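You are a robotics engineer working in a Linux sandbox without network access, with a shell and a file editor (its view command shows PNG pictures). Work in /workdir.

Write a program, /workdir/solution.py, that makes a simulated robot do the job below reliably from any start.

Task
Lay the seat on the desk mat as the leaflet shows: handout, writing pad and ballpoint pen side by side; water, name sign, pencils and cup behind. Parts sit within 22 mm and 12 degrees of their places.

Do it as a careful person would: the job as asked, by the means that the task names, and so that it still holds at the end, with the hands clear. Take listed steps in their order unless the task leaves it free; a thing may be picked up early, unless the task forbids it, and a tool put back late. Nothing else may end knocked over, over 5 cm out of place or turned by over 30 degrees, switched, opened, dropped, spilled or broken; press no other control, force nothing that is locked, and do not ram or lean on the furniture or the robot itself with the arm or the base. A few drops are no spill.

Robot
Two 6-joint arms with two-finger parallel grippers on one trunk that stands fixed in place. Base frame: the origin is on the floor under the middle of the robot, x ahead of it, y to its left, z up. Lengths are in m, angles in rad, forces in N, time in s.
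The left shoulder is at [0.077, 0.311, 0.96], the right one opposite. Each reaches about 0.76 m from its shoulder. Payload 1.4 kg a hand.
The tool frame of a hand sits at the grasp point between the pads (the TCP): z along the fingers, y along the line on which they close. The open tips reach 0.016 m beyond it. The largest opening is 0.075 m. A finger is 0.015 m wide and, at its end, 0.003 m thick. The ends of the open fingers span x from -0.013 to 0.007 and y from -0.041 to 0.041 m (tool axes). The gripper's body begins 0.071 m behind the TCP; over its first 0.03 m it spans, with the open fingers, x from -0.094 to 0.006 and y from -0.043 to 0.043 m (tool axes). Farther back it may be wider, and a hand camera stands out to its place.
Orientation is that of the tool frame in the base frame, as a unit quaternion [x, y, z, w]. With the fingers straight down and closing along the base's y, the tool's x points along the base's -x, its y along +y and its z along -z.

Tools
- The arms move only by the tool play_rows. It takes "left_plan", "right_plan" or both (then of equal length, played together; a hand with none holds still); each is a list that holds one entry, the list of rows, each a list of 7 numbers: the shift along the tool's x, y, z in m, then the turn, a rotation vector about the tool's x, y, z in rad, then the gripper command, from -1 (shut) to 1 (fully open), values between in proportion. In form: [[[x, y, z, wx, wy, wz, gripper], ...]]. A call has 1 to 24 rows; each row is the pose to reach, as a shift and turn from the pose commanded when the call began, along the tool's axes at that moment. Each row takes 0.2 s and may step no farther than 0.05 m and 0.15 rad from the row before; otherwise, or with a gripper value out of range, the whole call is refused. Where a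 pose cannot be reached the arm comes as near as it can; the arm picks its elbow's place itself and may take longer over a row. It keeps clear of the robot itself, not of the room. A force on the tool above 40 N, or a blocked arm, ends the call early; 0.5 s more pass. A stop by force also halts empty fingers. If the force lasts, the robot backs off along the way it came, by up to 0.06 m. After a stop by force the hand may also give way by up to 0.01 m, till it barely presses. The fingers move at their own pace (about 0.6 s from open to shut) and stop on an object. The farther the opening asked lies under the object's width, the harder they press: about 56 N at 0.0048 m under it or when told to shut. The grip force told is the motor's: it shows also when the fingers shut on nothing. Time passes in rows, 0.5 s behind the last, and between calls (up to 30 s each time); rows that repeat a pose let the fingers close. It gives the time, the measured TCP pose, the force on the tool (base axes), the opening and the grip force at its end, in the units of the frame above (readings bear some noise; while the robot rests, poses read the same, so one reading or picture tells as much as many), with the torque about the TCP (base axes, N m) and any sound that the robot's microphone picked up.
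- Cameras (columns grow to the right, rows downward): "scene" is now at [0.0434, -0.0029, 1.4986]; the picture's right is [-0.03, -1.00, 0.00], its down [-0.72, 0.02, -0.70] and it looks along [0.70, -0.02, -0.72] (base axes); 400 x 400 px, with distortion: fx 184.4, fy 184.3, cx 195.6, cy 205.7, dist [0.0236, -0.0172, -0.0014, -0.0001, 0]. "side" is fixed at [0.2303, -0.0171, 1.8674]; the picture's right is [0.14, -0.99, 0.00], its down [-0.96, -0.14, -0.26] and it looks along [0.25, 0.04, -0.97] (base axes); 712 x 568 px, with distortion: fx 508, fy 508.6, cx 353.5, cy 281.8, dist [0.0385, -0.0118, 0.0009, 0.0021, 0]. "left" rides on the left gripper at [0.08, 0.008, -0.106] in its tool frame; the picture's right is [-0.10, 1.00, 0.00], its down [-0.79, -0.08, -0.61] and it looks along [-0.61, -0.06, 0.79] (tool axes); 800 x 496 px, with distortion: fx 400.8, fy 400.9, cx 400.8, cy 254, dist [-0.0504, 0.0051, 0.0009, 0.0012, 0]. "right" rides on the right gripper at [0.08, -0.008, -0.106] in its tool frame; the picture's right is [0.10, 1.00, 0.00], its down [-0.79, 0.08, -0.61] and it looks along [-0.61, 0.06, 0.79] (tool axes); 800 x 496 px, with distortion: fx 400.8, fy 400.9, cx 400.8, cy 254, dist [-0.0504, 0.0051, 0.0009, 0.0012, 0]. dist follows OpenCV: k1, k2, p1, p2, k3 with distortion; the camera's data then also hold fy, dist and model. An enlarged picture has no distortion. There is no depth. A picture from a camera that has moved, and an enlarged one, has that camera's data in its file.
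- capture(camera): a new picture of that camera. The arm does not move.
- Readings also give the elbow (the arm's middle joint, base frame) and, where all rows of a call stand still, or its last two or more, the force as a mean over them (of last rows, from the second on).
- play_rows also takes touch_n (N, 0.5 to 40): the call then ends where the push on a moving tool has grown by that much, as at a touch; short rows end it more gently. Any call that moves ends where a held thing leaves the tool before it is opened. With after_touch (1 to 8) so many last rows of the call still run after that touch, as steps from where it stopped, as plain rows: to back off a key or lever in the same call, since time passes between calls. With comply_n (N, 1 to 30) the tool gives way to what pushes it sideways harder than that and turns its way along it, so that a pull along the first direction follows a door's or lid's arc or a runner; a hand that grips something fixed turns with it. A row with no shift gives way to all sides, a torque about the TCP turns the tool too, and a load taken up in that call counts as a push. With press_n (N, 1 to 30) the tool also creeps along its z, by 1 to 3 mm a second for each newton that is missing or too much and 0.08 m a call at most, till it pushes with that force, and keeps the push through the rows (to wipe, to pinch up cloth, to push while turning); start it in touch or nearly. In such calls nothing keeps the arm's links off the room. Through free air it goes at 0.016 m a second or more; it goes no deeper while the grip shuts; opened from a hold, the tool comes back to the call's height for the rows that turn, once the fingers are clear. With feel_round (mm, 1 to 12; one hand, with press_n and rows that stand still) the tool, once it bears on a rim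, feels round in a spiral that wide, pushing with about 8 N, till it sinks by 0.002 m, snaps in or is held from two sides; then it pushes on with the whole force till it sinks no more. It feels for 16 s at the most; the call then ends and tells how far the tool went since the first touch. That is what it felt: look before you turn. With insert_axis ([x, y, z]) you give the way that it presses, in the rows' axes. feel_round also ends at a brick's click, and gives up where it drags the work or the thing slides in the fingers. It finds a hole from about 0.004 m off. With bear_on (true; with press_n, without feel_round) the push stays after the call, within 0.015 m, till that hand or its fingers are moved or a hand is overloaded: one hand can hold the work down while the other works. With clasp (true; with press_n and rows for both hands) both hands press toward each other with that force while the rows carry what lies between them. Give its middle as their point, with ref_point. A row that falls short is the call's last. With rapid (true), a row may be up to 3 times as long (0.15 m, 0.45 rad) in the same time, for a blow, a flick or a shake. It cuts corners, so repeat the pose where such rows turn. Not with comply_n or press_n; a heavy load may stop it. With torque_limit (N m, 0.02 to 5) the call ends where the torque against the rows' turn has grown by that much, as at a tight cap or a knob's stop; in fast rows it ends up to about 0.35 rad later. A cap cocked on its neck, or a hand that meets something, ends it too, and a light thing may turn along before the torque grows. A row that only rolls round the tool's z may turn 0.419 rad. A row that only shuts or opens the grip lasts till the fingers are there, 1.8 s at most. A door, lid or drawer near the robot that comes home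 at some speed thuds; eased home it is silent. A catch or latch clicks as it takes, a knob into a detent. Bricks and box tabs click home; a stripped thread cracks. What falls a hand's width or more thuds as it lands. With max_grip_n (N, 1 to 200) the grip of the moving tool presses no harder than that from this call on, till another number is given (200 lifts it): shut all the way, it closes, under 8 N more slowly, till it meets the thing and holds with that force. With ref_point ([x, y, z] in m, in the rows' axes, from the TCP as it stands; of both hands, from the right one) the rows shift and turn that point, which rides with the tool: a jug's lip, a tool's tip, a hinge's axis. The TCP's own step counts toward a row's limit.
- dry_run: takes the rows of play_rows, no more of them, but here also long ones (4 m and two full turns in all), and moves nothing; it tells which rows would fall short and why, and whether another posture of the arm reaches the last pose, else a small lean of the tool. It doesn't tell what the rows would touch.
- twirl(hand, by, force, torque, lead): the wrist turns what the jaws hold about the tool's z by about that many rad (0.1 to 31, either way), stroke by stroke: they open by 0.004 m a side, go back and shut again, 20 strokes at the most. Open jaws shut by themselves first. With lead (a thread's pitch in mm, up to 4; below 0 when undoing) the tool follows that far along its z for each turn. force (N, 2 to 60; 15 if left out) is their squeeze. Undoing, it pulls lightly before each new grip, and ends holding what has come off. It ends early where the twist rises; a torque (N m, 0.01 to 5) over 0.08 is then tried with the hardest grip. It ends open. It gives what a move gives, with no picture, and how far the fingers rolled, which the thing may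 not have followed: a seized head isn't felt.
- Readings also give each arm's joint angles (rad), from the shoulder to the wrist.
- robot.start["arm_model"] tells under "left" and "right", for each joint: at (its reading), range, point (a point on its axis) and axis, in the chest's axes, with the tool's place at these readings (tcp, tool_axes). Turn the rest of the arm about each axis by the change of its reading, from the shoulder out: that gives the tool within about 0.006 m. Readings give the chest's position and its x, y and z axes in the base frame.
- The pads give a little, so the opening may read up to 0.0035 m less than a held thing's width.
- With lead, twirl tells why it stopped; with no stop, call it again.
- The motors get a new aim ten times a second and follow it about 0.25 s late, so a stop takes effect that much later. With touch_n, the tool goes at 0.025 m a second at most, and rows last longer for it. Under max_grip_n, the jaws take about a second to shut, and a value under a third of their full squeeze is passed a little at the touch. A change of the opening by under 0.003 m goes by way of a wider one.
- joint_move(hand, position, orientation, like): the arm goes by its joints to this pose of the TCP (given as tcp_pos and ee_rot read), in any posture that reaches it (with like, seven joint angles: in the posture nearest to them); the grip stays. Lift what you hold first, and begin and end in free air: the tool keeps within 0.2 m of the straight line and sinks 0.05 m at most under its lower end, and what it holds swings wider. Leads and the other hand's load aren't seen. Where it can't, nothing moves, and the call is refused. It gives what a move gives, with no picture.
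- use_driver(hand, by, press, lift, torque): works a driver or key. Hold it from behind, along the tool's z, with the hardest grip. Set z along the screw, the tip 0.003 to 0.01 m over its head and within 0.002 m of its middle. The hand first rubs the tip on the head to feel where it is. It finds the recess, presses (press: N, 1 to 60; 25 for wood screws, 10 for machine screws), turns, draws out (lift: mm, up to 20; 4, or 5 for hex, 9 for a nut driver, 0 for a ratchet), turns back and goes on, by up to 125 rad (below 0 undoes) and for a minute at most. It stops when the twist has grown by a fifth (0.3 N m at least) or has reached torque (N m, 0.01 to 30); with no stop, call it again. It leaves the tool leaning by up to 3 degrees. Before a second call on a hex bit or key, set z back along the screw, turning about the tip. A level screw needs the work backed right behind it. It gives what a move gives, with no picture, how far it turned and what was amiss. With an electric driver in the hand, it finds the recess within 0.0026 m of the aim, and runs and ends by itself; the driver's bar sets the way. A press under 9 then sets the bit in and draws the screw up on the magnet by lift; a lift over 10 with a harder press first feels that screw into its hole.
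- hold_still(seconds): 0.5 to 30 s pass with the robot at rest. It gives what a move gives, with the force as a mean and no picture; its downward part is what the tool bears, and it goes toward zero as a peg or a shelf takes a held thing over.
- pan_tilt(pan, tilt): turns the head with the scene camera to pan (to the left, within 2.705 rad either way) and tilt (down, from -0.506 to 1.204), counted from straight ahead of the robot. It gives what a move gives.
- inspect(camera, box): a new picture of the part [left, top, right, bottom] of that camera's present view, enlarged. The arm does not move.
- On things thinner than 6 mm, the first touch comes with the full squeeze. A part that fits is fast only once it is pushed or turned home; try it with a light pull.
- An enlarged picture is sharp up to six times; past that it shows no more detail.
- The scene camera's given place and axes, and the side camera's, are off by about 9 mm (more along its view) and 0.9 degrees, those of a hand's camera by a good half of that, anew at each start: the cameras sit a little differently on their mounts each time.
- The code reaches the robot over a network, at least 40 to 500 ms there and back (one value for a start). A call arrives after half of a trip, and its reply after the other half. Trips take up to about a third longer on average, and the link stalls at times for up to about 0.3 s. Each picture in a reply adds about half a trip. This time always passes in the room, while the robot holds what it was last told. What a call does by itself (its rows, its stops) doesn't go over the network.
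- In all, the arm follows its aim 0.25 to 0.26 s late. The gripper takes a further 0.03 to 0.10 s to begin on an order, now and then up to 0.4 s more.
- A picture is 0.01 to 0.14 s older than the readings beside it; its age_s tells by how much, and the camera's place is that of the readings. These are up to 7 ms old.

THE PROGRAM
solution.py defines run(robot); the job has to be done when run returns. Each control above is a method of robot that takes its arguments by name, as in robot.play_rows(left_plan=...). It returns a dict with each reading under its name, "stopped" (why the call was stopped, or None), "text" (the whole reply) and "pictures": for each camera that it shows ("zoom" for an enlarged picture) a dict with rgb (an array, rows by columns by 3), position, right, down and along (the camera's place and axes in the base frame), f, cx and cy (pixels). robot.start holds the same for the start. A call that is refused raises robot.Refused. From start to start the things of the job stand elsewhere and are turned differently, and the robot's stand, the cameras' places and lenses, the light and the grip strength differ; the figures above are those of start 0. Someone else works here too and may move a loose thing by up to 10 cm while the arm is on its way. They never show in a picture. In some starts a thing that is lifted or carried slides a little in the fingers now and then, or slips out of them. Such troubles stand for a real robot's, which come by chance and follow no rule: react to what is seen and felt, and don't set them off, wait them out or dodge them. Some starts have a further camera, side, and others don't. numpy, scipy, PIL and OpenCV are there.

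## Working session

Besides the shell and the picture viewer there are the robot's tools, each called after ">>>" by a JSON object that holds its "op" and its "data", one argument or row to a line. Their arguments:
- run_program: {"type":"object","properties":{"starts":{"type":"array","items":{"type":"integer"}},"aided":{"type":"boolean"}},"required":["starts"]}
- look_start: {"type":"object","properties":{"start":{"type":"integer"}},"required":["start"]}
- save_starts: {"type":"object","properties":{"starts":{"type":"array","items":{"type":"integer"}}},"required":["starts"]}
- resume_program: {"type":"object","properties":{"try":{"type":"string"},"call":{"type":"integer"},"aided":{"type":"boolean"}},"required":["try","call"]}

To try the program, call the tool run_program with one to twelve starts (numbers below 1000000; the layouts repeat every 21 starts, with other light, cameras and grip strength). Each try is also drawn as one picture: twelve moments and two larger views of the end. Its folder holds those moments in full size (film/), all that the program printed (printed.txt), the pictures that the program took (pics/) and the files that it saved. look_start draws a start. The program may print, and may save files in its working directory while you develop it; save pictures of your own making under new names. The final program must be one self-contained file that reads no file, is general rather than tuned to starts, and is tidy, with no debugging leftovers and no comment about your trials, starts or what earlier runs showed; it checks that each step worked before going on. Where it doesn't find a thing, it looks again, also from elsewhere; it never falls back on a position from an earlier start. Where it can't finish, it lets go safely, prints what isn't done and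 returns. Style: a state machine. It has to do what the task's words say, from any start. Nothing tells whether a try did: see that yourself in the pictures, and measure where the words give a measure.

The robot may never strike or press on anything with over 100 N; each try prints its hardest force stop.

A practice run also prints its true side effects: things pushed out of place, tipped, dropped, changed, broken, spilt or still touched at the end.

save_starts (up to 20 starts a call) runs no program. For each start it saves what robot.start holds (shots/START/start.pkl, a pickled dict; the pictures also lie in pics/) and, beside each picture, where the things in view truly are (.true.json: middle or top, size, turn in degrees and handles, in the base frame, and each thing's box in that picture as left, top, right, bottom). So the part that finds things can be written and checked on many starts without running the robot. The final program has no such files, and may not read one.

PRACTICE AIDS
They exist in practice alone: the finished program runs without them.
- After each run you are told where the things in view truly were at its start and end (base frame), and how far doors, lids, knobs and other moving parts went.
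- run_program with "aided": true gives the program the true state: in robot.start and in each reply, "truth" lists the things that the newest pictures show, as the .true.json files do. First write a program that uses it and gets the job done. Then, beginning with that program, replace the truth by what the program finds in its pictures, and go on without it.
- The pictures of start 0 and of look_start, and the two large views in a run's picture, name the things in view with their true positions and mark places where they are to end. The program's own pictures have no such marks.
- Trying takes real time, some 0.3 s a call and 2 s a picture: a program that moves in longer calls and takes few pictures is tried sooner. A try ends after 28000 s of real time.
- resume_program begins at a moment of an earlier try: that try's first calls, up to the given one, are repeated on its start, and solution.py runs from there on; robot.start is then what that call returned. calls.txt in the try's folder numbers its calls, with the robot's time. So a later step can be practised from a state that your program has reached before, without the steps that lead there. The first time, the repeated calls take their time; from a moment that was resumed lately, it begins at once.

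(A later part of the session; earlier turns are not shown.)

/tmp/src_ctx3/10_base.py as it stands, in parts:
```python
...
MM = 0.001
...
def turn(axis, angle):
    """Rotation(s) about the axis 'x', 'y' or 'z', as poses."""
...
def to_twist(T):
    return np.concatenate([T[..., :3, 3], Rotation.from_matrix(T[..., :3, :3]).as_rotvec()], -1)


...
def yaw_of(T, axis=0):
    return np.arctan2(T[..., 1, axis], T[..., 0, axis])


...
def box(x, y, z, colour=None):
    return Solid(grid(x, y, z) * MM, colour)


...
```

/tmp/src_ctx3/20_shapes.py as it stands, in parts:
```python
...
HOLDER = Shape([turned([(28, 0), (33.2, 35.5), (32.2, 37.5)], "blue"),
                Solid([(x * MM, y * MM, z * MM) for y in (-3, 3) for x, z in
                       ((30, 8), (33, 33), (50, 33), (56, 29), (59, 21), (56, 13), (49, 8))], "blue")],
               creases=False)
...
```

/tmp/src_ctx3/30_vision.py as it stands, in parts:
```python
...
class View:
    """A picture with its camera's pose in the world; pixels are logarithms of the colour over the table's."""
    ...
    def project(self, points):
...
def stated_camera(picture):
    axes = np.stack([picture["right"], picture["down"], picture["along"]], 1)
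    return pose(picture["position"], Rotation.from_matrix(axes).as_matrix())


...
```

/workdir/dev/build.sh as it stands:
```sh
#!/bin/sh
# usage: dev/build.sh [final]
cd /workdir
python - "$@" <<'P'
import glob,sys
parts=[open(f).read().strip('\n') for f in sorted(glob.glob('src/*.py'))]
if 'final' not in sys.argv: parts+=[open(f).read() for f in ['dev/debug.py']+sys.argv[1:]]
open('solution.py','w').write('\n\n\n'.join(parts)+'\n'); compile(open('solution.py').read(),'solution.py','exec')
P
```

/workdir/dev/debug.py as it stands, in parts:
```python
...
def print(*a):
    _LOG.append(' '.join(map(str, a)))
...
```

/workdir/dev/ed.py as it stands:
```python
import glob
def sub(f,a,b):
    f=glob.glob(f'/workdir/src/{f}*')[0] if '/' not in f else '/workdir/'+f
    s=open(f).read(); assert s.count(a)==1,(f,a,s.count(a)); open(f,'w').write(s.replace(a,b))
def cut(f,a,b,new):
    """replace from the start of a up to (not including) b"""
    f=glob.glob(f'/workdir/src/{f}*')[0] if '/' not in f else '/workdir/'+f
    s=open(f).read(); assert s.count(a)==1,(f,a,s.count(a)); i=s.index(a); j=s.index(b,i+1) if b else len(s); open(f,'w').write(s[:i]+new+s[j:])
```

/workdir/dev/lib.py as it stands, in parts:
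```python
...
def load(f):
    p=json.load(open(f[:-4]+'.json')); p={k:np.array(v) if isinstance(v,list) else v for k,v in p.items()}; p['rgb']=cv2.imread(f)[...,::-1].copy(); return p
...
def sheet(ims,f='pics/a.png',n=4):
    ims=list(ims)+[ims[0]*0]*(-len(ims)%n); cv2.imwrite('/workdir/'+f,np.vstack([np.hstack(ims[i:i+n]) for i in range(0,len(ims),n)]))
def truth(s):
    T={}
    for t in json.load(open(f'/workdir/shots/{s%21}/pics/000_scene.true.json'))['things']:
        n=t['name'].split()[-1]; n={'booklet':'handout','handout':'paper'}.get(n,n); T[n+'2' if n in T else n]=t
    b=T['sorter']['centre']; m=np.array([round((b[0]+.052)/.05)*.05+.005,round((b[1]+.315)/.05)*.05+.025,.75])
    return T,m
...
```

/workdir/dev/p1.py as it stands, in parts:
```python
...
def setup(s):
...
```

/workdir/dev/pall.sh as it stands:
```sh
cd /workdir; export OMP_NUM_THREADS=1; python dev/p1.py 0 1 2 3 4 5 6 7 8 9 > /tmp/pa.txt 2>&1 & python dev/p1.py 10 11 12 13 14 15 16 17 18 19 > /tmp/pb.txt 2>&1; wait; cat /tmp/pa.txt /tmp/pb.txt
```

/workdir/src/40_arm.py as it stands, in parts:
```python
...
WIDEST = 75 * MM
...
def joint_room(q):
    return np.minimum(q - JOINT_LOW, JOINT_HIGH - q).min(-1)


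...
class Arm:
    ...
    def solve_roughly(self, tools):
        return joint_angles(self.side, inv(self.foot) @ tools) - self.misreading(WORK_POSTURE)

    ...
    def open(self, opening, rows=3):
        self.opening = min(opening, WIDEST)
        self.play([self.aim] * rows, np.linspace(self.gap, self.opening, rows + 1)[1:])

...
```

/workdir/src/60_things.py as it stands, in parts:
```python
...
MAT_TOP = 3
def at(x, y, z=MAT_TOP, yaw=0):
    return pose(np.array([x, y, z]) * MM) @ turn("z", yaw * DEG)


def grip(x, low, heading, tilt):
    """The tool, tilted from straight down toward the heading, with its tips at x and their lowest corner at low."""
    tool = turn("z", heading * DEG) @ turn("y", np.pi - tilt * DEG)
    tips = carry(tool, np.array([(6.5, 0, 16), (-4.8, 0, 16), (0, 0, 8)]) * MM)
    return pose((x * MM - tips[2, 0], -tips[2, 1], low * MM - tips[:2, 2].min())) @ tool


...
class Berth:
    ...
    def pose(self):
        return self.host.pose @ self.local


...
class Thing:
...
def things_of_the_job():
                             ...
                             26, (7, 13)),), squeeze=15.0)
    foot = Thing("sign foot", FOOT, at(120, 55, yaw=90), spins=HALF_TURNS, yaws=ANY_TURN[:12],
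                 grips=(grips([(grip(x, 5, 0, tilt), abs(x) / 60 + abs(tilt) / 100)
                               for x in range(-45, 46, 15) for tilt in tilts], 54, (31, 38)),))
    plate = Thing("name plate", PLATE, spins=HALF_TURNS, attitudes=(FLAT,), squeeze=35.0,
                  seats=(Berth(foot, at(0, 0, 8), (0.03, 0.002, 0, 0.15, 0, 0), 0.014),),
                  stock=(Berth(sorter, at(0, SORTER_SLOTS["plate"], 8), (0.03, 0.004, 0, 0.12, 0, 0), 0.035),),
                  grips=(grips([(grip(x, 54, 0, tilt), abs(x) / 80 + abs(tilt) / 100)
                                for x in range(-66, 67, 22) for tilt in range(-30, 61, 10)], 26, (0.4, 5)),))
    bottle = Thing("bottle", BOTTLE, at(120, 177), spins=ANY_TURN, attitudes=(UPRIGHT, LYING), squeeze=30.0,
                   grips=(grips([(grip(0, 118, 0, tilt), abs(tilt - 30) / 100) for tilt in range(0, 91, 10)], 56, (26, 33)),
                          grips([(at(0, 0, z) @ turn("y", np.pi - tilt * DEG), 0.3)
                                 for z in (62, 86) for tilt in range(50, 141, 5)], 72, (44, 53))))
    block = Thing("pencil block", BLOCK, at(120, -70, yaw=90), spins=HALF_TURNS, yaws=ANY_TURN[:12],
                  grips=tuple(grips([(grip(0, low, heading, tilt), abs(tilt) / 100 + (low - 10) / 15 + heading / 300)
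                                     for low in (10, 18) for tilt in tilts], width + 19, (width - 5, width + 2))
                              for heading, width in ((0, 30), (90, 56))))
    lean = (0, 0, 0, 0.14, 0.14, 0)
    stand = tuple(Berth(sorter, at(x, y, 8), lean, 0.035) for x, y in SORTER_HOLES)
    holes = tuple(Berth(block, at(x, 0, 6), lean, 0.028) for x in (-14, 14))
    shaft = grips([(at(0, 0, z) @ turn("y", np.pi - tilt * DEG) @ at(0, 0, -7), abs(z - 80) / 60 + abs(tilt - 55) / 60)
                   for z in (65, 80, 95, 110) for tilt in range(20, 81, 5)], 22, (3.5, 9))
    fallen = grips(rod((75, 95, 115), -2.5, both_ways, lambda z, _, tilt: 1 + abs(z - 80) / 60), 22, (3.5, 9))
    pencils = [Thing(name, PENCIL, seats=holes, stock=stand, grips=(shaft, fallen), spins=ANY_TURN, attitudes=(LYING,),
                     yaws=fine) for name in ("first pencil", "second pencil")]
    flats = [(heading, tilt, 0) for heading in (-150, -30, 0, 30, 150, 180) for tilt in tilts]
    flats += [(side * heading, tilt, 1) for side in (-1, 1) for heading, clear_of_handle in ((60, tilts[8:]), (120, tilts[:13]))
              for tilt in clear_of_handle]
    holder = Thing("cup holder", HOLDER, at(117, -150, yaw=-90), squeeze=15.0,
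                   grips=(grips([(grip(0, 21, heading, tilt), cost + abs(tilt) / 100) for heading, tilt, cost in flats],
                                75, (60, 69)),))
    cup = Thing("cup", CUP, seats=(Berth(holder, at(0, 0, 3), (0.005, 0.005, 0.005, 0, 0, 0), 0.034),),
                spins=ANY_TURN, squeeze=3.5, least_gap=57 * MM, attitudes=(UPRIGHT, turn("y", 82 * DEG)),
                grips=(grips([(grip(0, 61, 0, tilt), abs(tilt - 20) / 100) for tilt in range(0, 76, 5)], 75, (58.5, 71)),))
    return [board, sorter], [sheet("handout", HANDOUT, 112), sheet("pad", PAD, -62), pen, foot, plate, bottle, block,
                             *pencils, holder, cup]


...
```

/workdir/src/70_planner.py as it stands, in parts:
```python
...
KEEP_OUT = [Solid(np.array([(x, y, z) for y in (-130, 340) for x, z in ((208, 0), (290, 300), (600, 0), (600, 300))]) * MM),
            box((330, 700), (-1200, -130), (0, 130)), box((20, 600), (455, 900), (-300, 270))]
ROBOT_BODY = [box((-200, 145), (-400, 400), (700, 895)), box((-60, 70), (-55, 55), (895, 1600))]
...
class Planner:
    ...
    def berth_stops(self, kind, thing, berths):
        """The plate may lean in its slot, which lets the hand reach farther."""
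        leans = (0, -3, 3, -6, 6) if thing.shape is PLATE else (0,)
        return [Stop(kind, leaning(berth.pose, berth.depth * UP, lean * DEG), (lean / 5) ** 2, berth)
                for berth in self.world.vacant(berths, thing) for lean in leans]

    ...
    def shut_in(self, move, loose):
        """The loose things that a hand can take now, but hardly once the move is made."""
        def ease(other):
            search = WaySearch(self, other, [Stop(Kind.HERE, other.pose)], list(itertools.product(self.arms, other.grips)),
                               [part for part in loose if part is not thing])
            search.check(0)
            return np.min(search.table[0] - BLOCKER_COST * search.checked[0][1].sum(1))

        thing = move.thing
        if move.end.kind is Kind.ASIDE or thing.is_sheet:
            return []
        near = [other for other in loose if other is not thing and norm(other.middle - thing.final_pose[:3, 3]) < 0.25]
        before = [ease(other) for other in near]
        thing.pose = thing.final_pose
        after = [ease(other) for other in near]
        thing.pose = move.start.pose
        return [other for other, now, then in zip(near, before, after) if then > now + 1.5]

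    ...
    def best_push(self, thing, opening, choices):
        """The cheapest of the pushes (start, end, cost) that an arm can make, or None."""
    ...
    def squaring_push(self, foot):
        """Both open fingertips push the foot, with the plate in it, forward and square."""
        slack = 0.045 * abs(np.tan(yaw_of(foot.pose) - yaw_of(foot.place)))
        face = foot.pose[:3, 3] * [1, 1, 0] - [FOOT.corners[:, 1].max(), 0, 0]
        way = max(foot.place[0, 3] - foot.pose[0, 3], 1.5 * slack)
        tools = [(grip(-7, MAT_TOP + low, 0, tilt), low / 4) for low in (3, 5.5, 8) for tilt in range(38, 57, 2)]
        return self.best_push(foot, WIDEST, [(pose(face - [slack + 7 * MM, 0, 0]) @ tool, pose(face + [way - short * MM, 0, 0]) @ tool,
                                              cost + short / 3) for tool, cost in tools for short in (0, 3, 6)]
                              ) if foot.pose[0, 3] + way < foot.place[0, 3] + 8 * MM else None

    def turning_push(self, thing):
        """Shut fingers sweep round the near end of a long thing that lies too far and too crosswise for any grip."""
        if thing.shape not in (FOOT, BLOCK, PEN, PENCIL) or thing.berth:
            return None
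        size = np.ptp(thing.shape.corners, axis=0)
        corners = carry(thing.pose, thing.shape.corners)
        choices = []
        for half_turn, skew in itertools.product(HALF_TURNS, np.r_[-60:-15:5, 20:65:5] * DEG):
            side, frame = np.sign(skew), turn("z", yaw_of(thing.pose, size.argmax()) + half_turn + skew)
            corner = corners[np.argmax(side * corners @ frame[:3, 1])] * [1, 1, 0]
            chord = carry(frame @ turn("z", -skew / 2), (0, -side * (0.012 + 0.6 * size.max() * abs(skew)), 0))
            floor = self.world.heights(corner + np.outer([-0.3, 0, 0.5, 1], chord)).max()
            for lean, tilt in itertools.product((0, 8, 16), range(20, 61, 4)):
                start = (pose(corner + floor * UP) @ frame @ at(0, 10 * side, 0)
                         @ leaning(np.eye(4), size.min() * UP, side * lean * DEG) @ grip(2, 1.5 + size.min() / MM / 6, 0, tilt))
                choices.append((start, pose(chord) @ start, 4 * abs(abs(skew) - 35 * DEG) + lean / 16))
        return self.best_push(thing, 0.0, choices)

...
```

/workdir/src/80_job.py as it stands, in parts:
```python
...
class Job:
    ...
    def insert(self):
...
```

```bash
cd /workdir && ls shots/5 shots/5/pics && python - <<'E'
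import json,glob
for s in (5,0):
    for f in glob.glob(f'shots/{s}/pics/*.true.json'):
        d=json.load(open(f))
        d=d if isinstance(d,list) else d.get('things',d)
        print(f,[ (t['name']) for t in d])
E
cat dev/t8.py | head -40; cat dev/lib.py
```

```text
shots/5:
pics
start.pkl

shots/5/pics:
000_left.json
000_left.png
000_left.true.json
000_right.json
000_right.png
000_right.true.json
000_scene.json
000_scene.png
000_scene.true.json
000_side.json
000_side.png
000_side.true.json
shots/5/pics/000_side.true.json ['handout booklet', 'blank writing pad', 'ballpoint pen', 'sign foot', 'name plate', 'sealed water bottle', 'pencil block', 'pencil', 'pencil', 'cup holder', 'guest cup', 'paper sorter', 'serving board']
shots/5/pics/000_scene.true.json ['handout booklet', 'blank writing pad', 'ballpoint pen', 'sign foot', 'name plate', 'sealed water bottle', 'pencil block', 'pencil', 'pencil', 'cup holder', 'guest cup', 'paper sorter', 'serving board']
shots/5/pics/000_right.true.json ['handout booklet', 'blank writing pad', 'ballpoint pen', 'sign foot', 'name plate', 'sealed water bottle', 'pencil block', 'pencil', 'pencil', 'cup holder', 'guest cup', 'paper sorter', 'serving board']
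shots/5/pics/000_left.true.json ['handout booklet', 'blank writing pad', 'ballpoint pen', 'sign foot', 'name plate', 'sealed water bottle', 'pencil block', 'pencil', 'pencil', 'cup holder', 'guest cup', 'paper sorter', 'serving board']
shots/0/pics/000_side.true.json ['handout booklet', 'blank writing pad', 'ballpoint pen', 'sign foot', 'name plate', 'sealed water bottle', 'pencil block', 'pencil', 'pencil', 'cup holder', 'guest cup', 'paper sorter', 'serving board']
shots/0/pics/000_scene.true.json ['handout booklet', 'blank writing pad', 'ballpoint pen', 'sign foot', 'name plate', 'sealed water bottle', 'pencil block', 'pencil', 'pencil', 'cup holder', 'guest cup', 'paper sorter', 'serving board']
shots/0/pics/000_right.true.json ['handout booklet', 'blank writing pad', 'ballpoint pen', 'sign foot', 'name plate', 'sealed water bottle', 'pencil block', 'pencil', 'pencil', 'cup holder', 'guest cup', 'paper sorter', 'serving board']
shots/0/pics/000_left.true.json ['handout booklet', 'blank writing pad', 'ballpoint pen', 'sign foot', 'name plate', 'sealed water bottle', 'pencil block', 'pencil', 'pencil', 'cup holder', 'guest cup', 'paper sorter', 'serving board']
from t2 import *
NM={'serving board':'board','paper sorter':'sorter','sign foot':'foot','name plate':'plate','pencil block':'block','first pencil':'pencil','second pencil':'pencil2','cup holder':'holder'}
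def report(W,v,s):
    Tr,m=truth(s); out=''
    for t in W.things:
        n=NM.get(t.name,t.name)
        if t.pose is None: out+=f'{n} MISSING | '; continue
        e=min([t.middle-(np.array(Tr[k]['centre'])-m) for k in Tr if k.rstrip('2')==n.rstrip('2')],key=norm); f=W.fit(t,[v],t.pose,t.berth)
        out+=f'{n}{"*" if t.berth else ""} {f.edges:.2f}/{f.colour:.2f}/{f.seen:.1f} {norm(e[:2])*1e3:.1f} | '.replace('0.','.')
    print(out)
if __name__=='__main__':
  for d,s in (('004_start0',0),('007_start4',4),('007_start112',112),('007_start1010',1010),('006_start16',16),('006_start1009',1009)):
    Tr,m=truth(s); Z=[load(f) for f in sorted(glob.glob(f'runs/{d}/pics/*zoom.png'))]; Z=[z for z in Z if z['rgb'].shape[0]==400]
    cam=pose(-m)@stated_camera(Z[0]); p=stitch(Z); v=View(p,cam,table_colour(p,cam)); f=locate_camera(v,[],3*DEG); f=locate_camera(v,[],0)
    W=World(); t=time.time(); miss=W.survey(v); t1=time.time(); W.survey(v); print(s,[x.name for x in miss],round(t1-t,1),round(time.time()-t1,1)); report(W,v,s)
import glob,json,pickle,sys,time,os
for _f in sorted(glob.glob('/workdir/src/*.py')): exec(compile(open(_f).read(),_f,'exec'))
np.set_printoptions(suppress=True,linewidth=200,precision=2)
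def load(f):
    p=json.load(open(f[:-4]+'.json')); p={k:np.array(v) if isinstance(v,list) else v for k,v in p.items()}; p['rgb']=cv2.imread(f)[...,::-1].copy(); return p
def show(view,items,size=400,pad=25):
    O=[Outline(s,T,view,o) for s,T,o in items]; U=np.vstack([o.pixels for o in O]+[view.project(carry(T,s.middle))[None] for s,T,o in items])
    c=(U.min(0)+U.max(0))/2; k=size/((U.max(0)-U.min(0)).max()+2*pad)
    im=np.nan_to_num(np.exp(view.image)*162-12); im=(np.clip(im/255,0,1)**.7*255).astype('u1')[...,::-1]
    im=cv2.warpAffine(im,np.c_[k*np.eye(2),size/2-k*c],(size,size),flags=cv2.INTER_CUBIC)
    for o in O:
        for u,r in zip(o.pixels,o.rim): cv2.circle(im,tuple((((u-c)*k+size/2)*16).astype(int)),14,(0,255,0) if r else (0,255,255),-1,cv2.LINE_AA,4)
    return im
def sheet(ims,f='pics/a.png',n=4):
    ims=list(ims)+[ims[0]*0]*(-len(ims)%n); cv2.imwrite('/workdir/'+f,np.vstack([np.hstack(ims[i:i+n]) for i in range(0,len(ims),n)]))
def truth(s):
    T={}
    for t in json.load(open(f'/workdir/shots/{s%21}/pics/000_scene.true.json'))['things']:
        n=t['name'].split()[-1]; n={'booklet':'handout','handout':'paper'}.get(n,n); T[n+'2' if n in T else n]=t
    b=T['sorter']['centre']; m=np.array([round((b[0]+.052)/.05)*.05+.005,round((b[1]+.315)/.05)*.05+.025,.75])
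    return T,m
def _obj(c,d): o=c.__new__(c); o.__dict__.update(d); return o
class Rec: pass
def fits(run,pat='*'):
    for f in sorted(glob.glob(f'/tmp/fits/{run}/{pat}.pkl')):
        r=_obj(Rec,pickle.load(open(f,'rb'))); r.name=os.path.basename(f)[:-4]; r.run=f.split('/')[-2]
        r.views=[_obj(View,dict(v,image=v['image'].astype(np.float32),blockers=[_obj(Solid,b) for b in v['blockers']])) for v in r.views]
        if hasattr(r,'others'): r.others=[_obj(Solid,o) for o in r.others]; r.shape=globals().get(r.shape)
        yield r
def world_of(r):
    W=World(); W.bare_spots=r.bare
    for t in W.things: t.pose,b=r.things[t.name]; t.berth=None if b is None else (t.seats+t.stock)[b]
    arms=[_obj(Arm,a) for a in r.arms]
    return W,arms,Planner(W,arms,r.stand)
def label(im,t): cv2.putText(im,t,(3,14),0,.45,(255,0,255),1,cv2.LINE_AA); return im
def whole(view,w=800):
    im=np.nan_to_num(np.exp(view.image)*162-12); im=(np.clip(im/255,0,1)**.7*255).astype('u1')[...,::-1]; return cv2.resize(im,(w,w*im.shape[0]//im.shape[1]))
```

```bash
cd /workdir && cat > dev/ch.py <<'E'
from lib import *
ims=[]
for s in (5,0):
  Tr,m=truth(s); print(m)
  for c in ('scene','side','left'):
    f=f'shots/{s}/pics/000_{c}.png'
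    if not os.path.exists(f): ims.append(np.zeros((420,560,3),'u1')); continue
    p=load(f); v=View(p,pose(-m)@stated_camera(p)); im=p['rgb'][...,::-1].copy()
    C=KEEP_OUT[2].corners
    for a in C:
        for b in C:
            if (np.abs(a-b)>1e-6).sum()==1:
                for u in v.project(np.linspace(a,b,80)):
                    if np.isfinite(u).all() and np.abs(u).max()<2000: cv2.circle(im,tuple(u.astype(int)),1,(0,255,0),-1)
    ims.append(cv2.resize(im,(560,420)))
sheet(ims,n=3)
E
python dev/ch.py
```

```text
[ 0.51 -0.03  0.75]
[0.56 0.08 0.75]
```

View /workdir/pics/a.png

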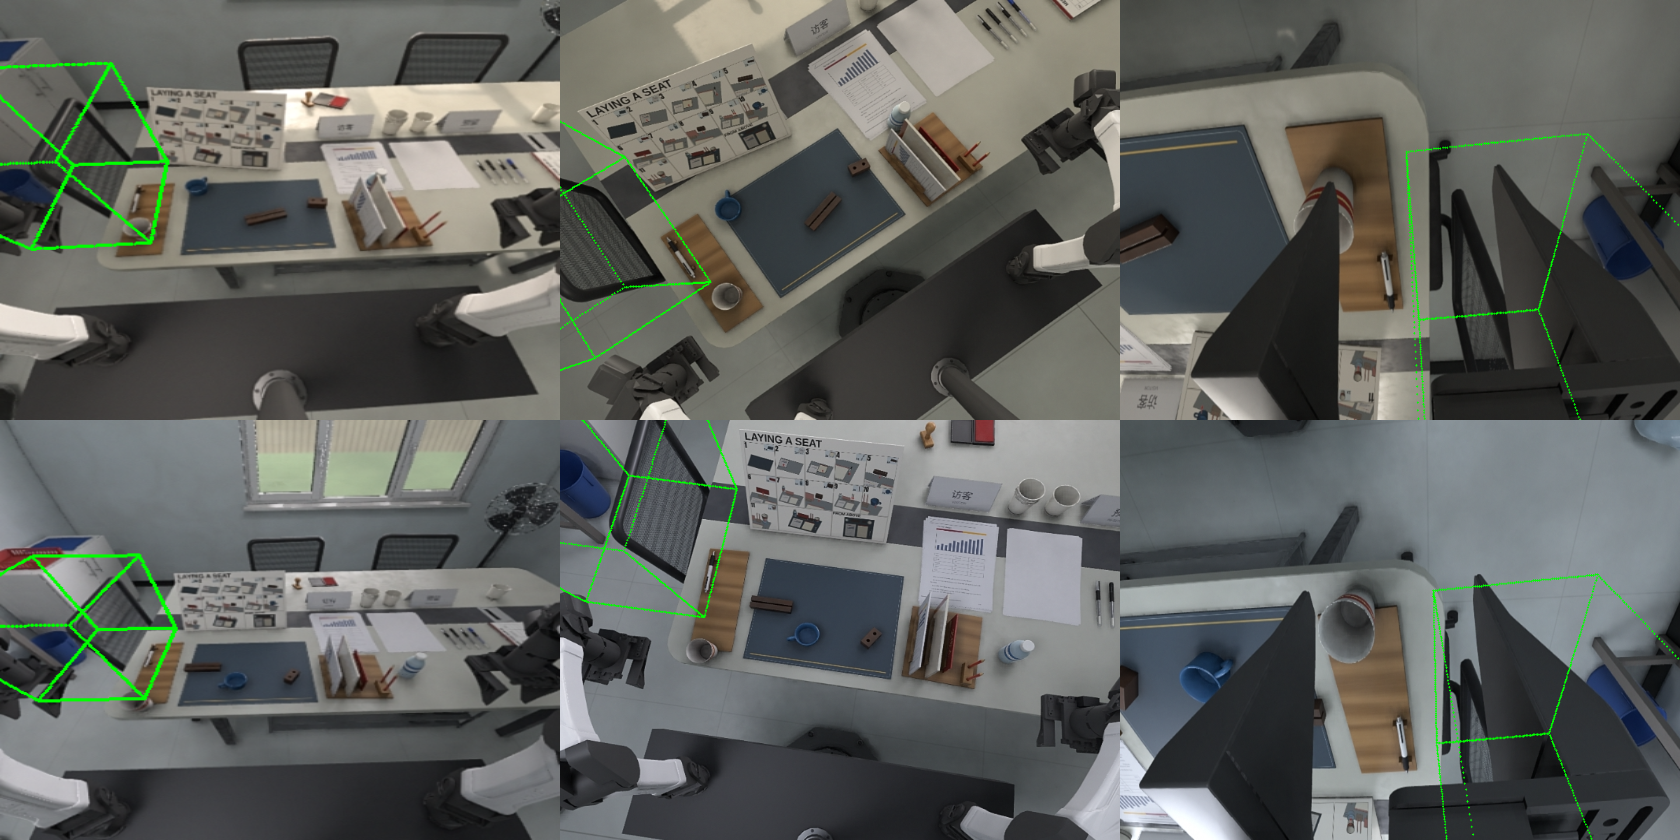

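```bash
cd /workdir && cat > dev/ch.py <<'E'
from lib import *
ims=[]
K=box((20,600),(510,900),(-300,270))
for s in (5,0):
  Tr,m=truth(s)
  for c in ('scene','side','left'):
    f=f'shots/{s}/pics/000_{c}.png'
    p=load(f); v=View(p,pose(-m)@stated_camera(p)); im=cv2.resize(p['rgb'][...,::-1],None,fx=2,fy=2)
    for y,col in((.51,(0,255,0)),(.56,(0,0,255))):
      for z in (0,.25):
        for u in v.project(np.linspace((.02,y,z),(.5,y,z),25)): cv2.circle(im,tuple((2*u).astype(int)),2+(z>0),col,-1)
    u=(2*v.project(np.array([.2,.53,.1]))).astype(int); r=200 if c=='scene' else 400
    im=cv2.getRectSubPix(im,(2*r,2*r),tuple(map(float,u))); ims.append(cv2.resize(im,(400,400)))
sheet(ims,n=3)
E
python dev/ch.py
```

```text
(no output)
```

View /workdir/pics/a.png

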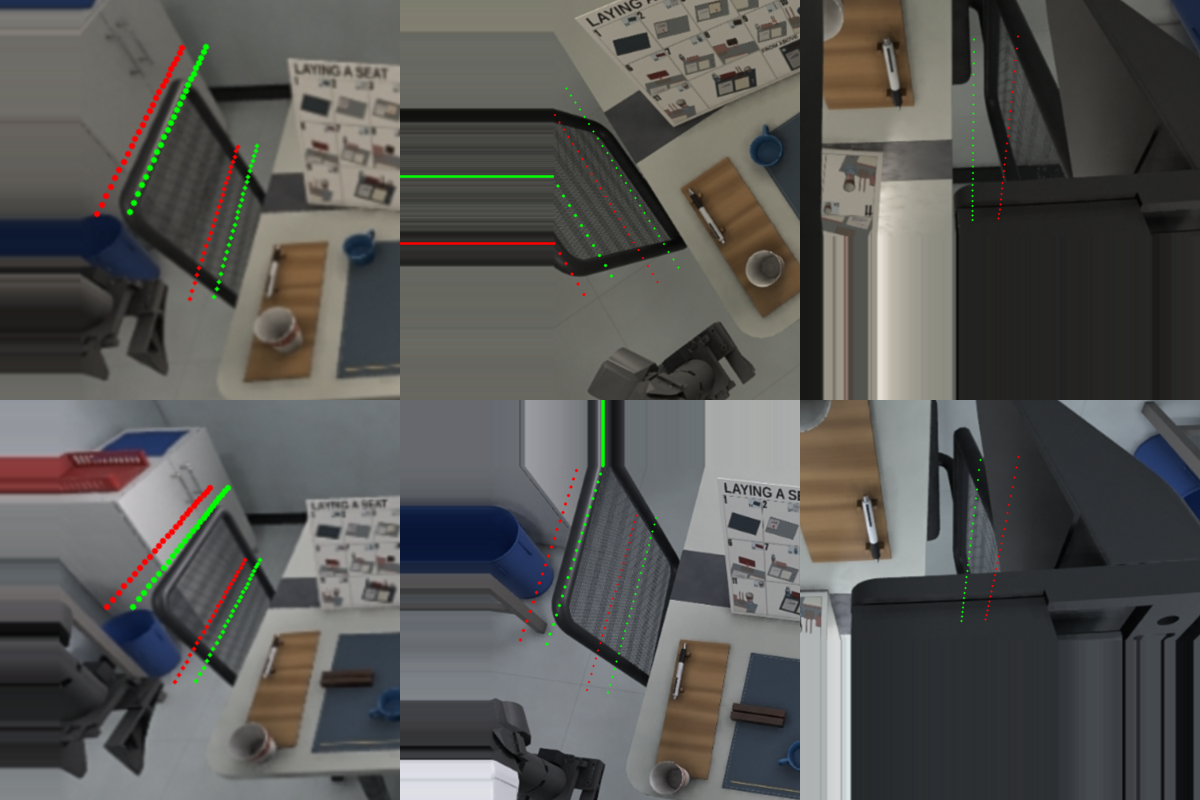

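```bash
cd /workdir && python - <<'E'
import sys; sys.path.insert(0,'dev')
from ed import *
sub('70','box((20, 600), (455, 900), (-300, 270))','box((20, 600), (490, 900), (-300, 230))')
E
cat > dev/h3.py <<'E'
from p1 import *
W,arms,P,m=setup(3); h=W.parts[9]; print(m,to_twist(h.pose),h.pose[:3,2])
for name,T in (('tilted',h.pose),('level',pose(h.pose[:3,3])@turn('z',yaw_of(h.pose)))):
 for a in arms:
  print(name,a.name)
  for hd in range(75,181,15):
    r=[joint_room(a.solve_roughly(T@grip(0,21,hd,t))) for t in range(30,76,5)]
    if max(r)>-.1: print(hd,np.round(r,2))
E
python dev/h3.py
```

```text
[0.51 0.03 0.75] [ 0.17  0.04  0.   -0.09  0.04 -2.22] [0.08 0.   1.  ]
tilted left
75 [-0.27 -0.27 -0.27 -0.27 -0.27  0.12  0.35  0.5   0.61  0.68]
90 [-0.27 -0.27 -0.27 -0.27  0.15  0.4   0.57  0.69  0.79  0.86]
105 [-0.27 -0.27 -0.27 -0.27  0.26  0.48  0.64  0.76  0.85  0.89]
120 [-0.27 -0.27 -0.27 -0.27  0.18  0.42  0.59  0.71  0.81  0.88]
135 [-0.27 -0.27 -0.27 -0.27 -0.27  0.19  0.4   0.54  0.65  0.72]
150 [-0.27 -0.27 -0.27 -0.27 -0.27 -0.27 -0.27  0.12  0.3   0.41]
tilted right
135 [-0.27 -0.27 -0.27 -0.27 -0.27 -0.27 -0.27 -0.27  0.1   0.26]
150 [-0.27 -0.27 -0.27 -0.27 -0.27 -0.27 -0.27  0.13  0.32  0.44]
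165 [-0.27 -0.27 -0.27 -0.27 -0.27 -0.27 -0.27  0.12  0.32  0.43]
180 [-0.27 -0.27 -0.27 -0.27 -0.27 -0.27 -0.27 -0.27  0.09  0.25]
level left
75 [-0.27 -0.27 -0.27 -0.27  0.17  0.38  0.52  0.63  0.71  0.76]
90 [-0.27 -0.27 -0.27  0.16  0.41  0.58  0.7   0.8   0.87  0.8 ]
105 [-0.27 -0.27 -0.27  0.25  0.48  0.64  0.76  0.85  0.91  0.75]
120 [-0.27 -0.27 -0.27  0.19  0.43  0.59  0.72  0.81  0.88  0.79]
135 [-0.27 -0.27 -0.27 -0.27  0.22  0.42  0.56  0.66  0.74  0.79]
150 [-0.27 -0.27 -0.27 -0.27 -0.27 -0.11  0.19  0.34  0.45  0.52]
level right
135 [-0.27 -0.27 -0.27 -0.27 -0.27 -0.27 -0.27  0.11  0.27  0.37]
150 [-0.27 -0.27 -0.27 -0.27 -0.27 -0.27  0.11  0.32  0.44  0.52]
165 [-0.27 -0.27 -0.27 -0.27 -0.27 -0.27  0.11  0.31  0.44  0.52]
180 [-0.27 -0.27 -0.27 -0.27 -0.27 -0.27 -0.27  0.1   0.27  0.37]
```

```bash
cd /workdir && python - <<'E'
import sys; sys.path.insert(0,'dev')
from ed import *
cut('60','    flats = [(heading','    cup = Thing(','''    flats = [*itertools.product((-150, -120, -30, 0, 30, 120, 150, 180), tilts), *itertools.product((-60, 60), tilts[8:])]
    holder = Thing("cup holder", HOLDER, at(117, -150, yaw=-90), squeeze=15.0,
                   grips=(grips([(grip(0, max(21, 15 + tilt / 5), heading, tilt), (abs(heading) in (60, 120)) + abs(tilt) / 100)
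                                 for heading, tilt in flats], 75, (60, 69)),))
''')
sub('60','for tilt in range(-30, 61, 10)], 26, (0.4, 5))','for tilt in range(-30, 71, 10)], 26, (0.4, 5))')
sub('70','(lean / 5) ** 2, berth)','(lean / 3) ** 2, berth)')
sub('70','if then > now + 1.5]','if then > max(now + 1.5, 2.5)]')
cut('70','        tools = [(grip(-7, MAT_TOP','    def turning_push','''        if foot.pose[0, 3] + way > foot.place[0, 3] + 8 * MM:
            return None
        choices = []
        for low, tilt, short in itertools.product((3, 5.5, 8), range(38, 57, 2), (0, 3, 6)):
            tool = pose(face) @ grip(-7, MAT_TOP + low, 0, tilt)
            choices.append((pose((-slack - 7 * MM, 0, 0)) @ tool, pose((way - short * MM, 0, 0)) @ tool, low / 4 + short / 3))
        return self.best_push(foot, WIDEST, choices)

''')
E
sed -n 1,12p dev/ed.py; grep -n "cup = Thing\|def turning_push" src/*.py; sh dev/pall.sh
```

```text
import glob
def sub(f,a,b):
    f=glob.glob(f'/workdir/src/{f}*')[0] if '/' not in f else '/workdir/'+f
    s=open(f).read(); assert s.count(a)==1,(f,a,s.count(a)); open(f,'w').write(s.replace(a,b))
def cut(f,a,b,new):
    """replace from the start of a up to (not including) b"""
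    f=glob.glob(f'/workdir/src/{f}*')[0] if '/' not in f else '/workdir/'+f
    s=open(f).read(); assert s.count(a)==1,(f,a,s.count(a)); i=s.index(a); j=s.index(b,i+1) if b else len(s); open(f,'w').write(s[:i]+new+s[j:])
src/60_things.py:149:    cup = Thing("cup", CUP, seats=(Berth(holder, at(0, 0, 3), (0.005, 0.005, 0.005, 0, 0, 0), 0.034),),
src/70_planner.py:282:    def turning_push(self, thing):
== 0 [0.56 0.08] foot:L ASIDE 52,286 | holder:R ASIDE -110,-600 | handout:R | block:L ASIDE -108,90 | pad:R | pen:L | foot:L -17,0 y10 lean13 | plate:R AIR -125,-115 | plate:L lean6 | PUSH foot:L h-0t38 | bottle:R ASIDE 108,-120 | bottle:L | block:R 0,-5 | pencil:R | pencil2:R | holder:R | cup:L | 10 s
== 1 [0.46 0.03] holder:R ASIDE 40,-600 | handout:R | block:L ASIDE -61,329 | pad:R | pen:L | foot:L -4,0 y-2 | bottle:R ASIDE -110,-540 | plate:R lean3 | bottle:R | cup:R ASIDE -110,-600 | block:L -5,-5 | pencil:R | pencil2:R | holder:R | cup:R | 14 s
== 2 [ 0.56 -0.03] foot:R ASIDE -110,-600 | holder:R ASIDE 10,-570 | handout:R | pad:R | pen:L ASIDE -125,-30 | pen:R | foot:R -17,0 y-8 lean18 | plate:R AIR -125,65 | plate:R lean3 | PUSH foot:L h-0t44 | bottle:R | block:R -5,-5 | pencil:R | pencil2:R | holder:R ASIDE -80,-570 | holder:R | cup:R | 10 s
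== 3 [0.51 0.03] foot:R ASIDE -20,-570 | handout:R | pad:R 0,5 | cup:L ASIDE -81,90 | pen:L 0,5 | foot:R -15,1 y-6 lean18 | holder:L ASIDE -81,-60 | plate:R lean3 | **foot FAIL** bottle:L | block:R ASIDE -110,-570 | block:R -5,-5 | pencil:R | pencil2:R | holder:R | cup:R | 13 s
== 4 [ 0.41 -0.08] handout:R | pad:R | pen:L ASIDE -115,155 | pen:R | holder:R ASIDE -20,-600 | foot:L y-0 | plate:R | bottle:R | block:R | pencil:R | pencil2:R | holder:R | cup:R | 13 s
== 5 [ 0.51 -0.03] foot:R ASIDE -20,-570 | handout:R | block:R ASIDE -140,-510 | pad:R | cup:R ASIDE 40,-510 | pen:L -5,5 | foot:R -9,0 y-4 lean13 | plate:R lean6 | bottle:R -13,-5 | block:R 0,-5 | pencil:R | pencil2:R | holder:L ASIDE 0,-30 | holder:R | cup:R | 11 s
== 6 [ 0.51 -0.03] foot:R ASIDE -80,-570 | holder:R ASIDE 40,-540 | handout:R | bottle:R ASIDE -140,-600 | pad:R -13,0 | cup:L ASIDE -54,90 | pen:L -5,5 | foot:R -5,0 y-4 lean18 | plate:R AIR -75,65 | plate:R | bottle:R | block:R -5,-5 | pencil:R | pencil2:R | holder:R ASIDE -110,-600 | holder:R | cup:R | 13 s
== 7 [0.46 0.08] holder:R ASIDE -80,-570 | handout:R | pad:R | pen:L | foot:L y2 | plate:R AIR -95,-35 | plate:L | bottle:R ASIDE 73,-542 | bottle:R | block:R -5,0 | pencil:L | pencil2:L | holder:R | cup:L | 8 s
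== 8 [0.46 0.12] holder:R ASIDE 40,-570 | handout:R | foot:L ASIDE 108,120 | pad:R | pen:L | foot:L y2 | plate:R AIR -95,-85 | plate:L | bottle:R ASIDE 108,-120 | bottle:L | block:R ASIDE -80,-570 | block:R 0,-5 | pencil:L | pencil2:L | holder:R | cup:L | 7 s
== 9 [ 0.56 -0.08] holder:R ASIDE -110,-540 | handout:R | pad:R 0,5 | pen:L ASIDE -104,-10 | block:R ASIDE 40,-510 | pen:R -5,0 | PUSH foot:L h11t50 | foot:L -19,-1 y8 lean18 | plate:R AIR -125,35 | plate:L lean3 | PUSH foot:R h-0t44 | bottle:R | block:R 0,-5 | pencil:R | pencil2:R | holder:R -9,-5 | cup:R | 9 s
== 10 [0.56 0.08] holder:R ASIDE 10,-570 | handout:R | pad:R | pen:L | PUSH foot:L h-46t54 | foot:L -21,-1 y10 lean13 | plate:R AIR -125,-115 | plate:L lean6 | PUSH foot:L h-0t46 | bottle:L | block:R 0,-5 | pencil:R | pencil2:L | holder:R -5,-5 | cup:L | 7 s
== 11 [0.51 0.08] holder:R ASIDE -110,-570 | handout:R 0,-5 | pad:R | pen:L 0,5 | foot:L -8,0 y4 lean7 | plate:R AIR -75,-35 | plate:L lean3 | bottle:R ASIDE 108,-90 | bottle:L | block:R ASIDE 10,-600 | block:R -5,-5 | pencil:R | pencil2:R | holder:R | cup:L | 7 s
== 12 [0.46 0.08] holder:R ASIDE 40,-570 | handout:R | pad:R | pen:L | foot:L -8,0 y-2 | plate:R AIR -95,-35 | plate:R | bottle:R ASIDE -80,-570 | bottle:R | block:R ASIDE -110,-600 | block:R -5,0 | pencil:L | pencil2:L | holder:R | cup:L | 12 s
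== 13 [ 0.46 -0.03] foot:R ASIDE -80,-570 | handout:R | pad:R | pen:L ASIDE -125,-30 | pen:R | holder:L ASIDE -27,-30 | foot:R -3,0 y-2 lean7 | plate:R lean3 | bottle:R | block:R -5,0 | pencil:R | pencil2:R | holder:R | cup:R | 22 s
== 14 [0.51 0.03] holder:R ASIDE -110,-570 | handout:R | pad:R | bottle:R ASIDE 10,-570 | cup:L ASIDE -54,-60 | pen:L | PUSH foot:L h41t40 | foot:L -13,0 y-4 lean13 | plate:R AIR -75,15 | plate:R | PUSH foot:L h-0t44 | bottle:R | cup:R ASIDE 10,-510 | block:R -5,-5 | pencil:R | pencil2:R | holder:R | cup:R | 15 s
== 15 [ 0.41 -0.03] foot:R ASIDE -20,-570 | handout:R | bottle:R ASIDE -140,-600 | block:R ASIDE 40,-510 | pad:R | pen:L 0,5 | foot:R y0 | plate:R | bottle:R | block:R | pencil:R | pencil2:R | holder:R -5,-5 | cup:R | 8 s
== 16 [ 0.46 -0.03] foot:L ASIDE 92,300 | handout:R | pad:R | pen:L 0,5 | foot:L -7,0 y-0 lean7 | plate:R AIR -95,65 | plate:L | holder:L ASIDE 0,90 | bottle:L | block:R -5,0 | pencil:R | pencil2:R | holder:R | cup:R | 11 s
== 17 [0.51 0.03] foot:L ASIDE -2,276 | handout:R | pad:R | pen:L | foot:L -25,0 y0 lean18 | holder:L ASIDE -27,-60 | plate:R AIR -75,15 | plate:R | PUSH foot:L h-0t44 | bottle:L | block:R -5,-5 | pencil:R | pencil2:R | holder:R | cup:R | 18 s
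== 18 [0.51 0.03] foot:L ASIDE 98,290 | holder:R ASIDE -80,-600 | handout:R | pad:R -9,0 | pen:L 0,5 | foot:L -9,0 y-6 lean18 | plate:R AIR -75,15 | bottle:R ASIDE -108,150 | plate:R | PUSH foot:L h-0t44 | bottle:L | block:R -5,-5 | pencil:R | pencil2:R | holder:R | cup:R | 8 s
== 19 [ 0.46 -0.03] foot:R ASIDE -80,-570 | holder:L ASIDE 75,320 | handout:R | pad:R | cup:R ASIDE 40,-600 | pen:L | foot:R y-2 lean7 | plate:R | bottle:R | block:R | pencil:R | pencil2:R | holder:L ASIDE -85,313 | holder:R | cup:R | 8 s
```

```bash
cd /workdir && sh dev/build.sh
```

```text
(no output)
```

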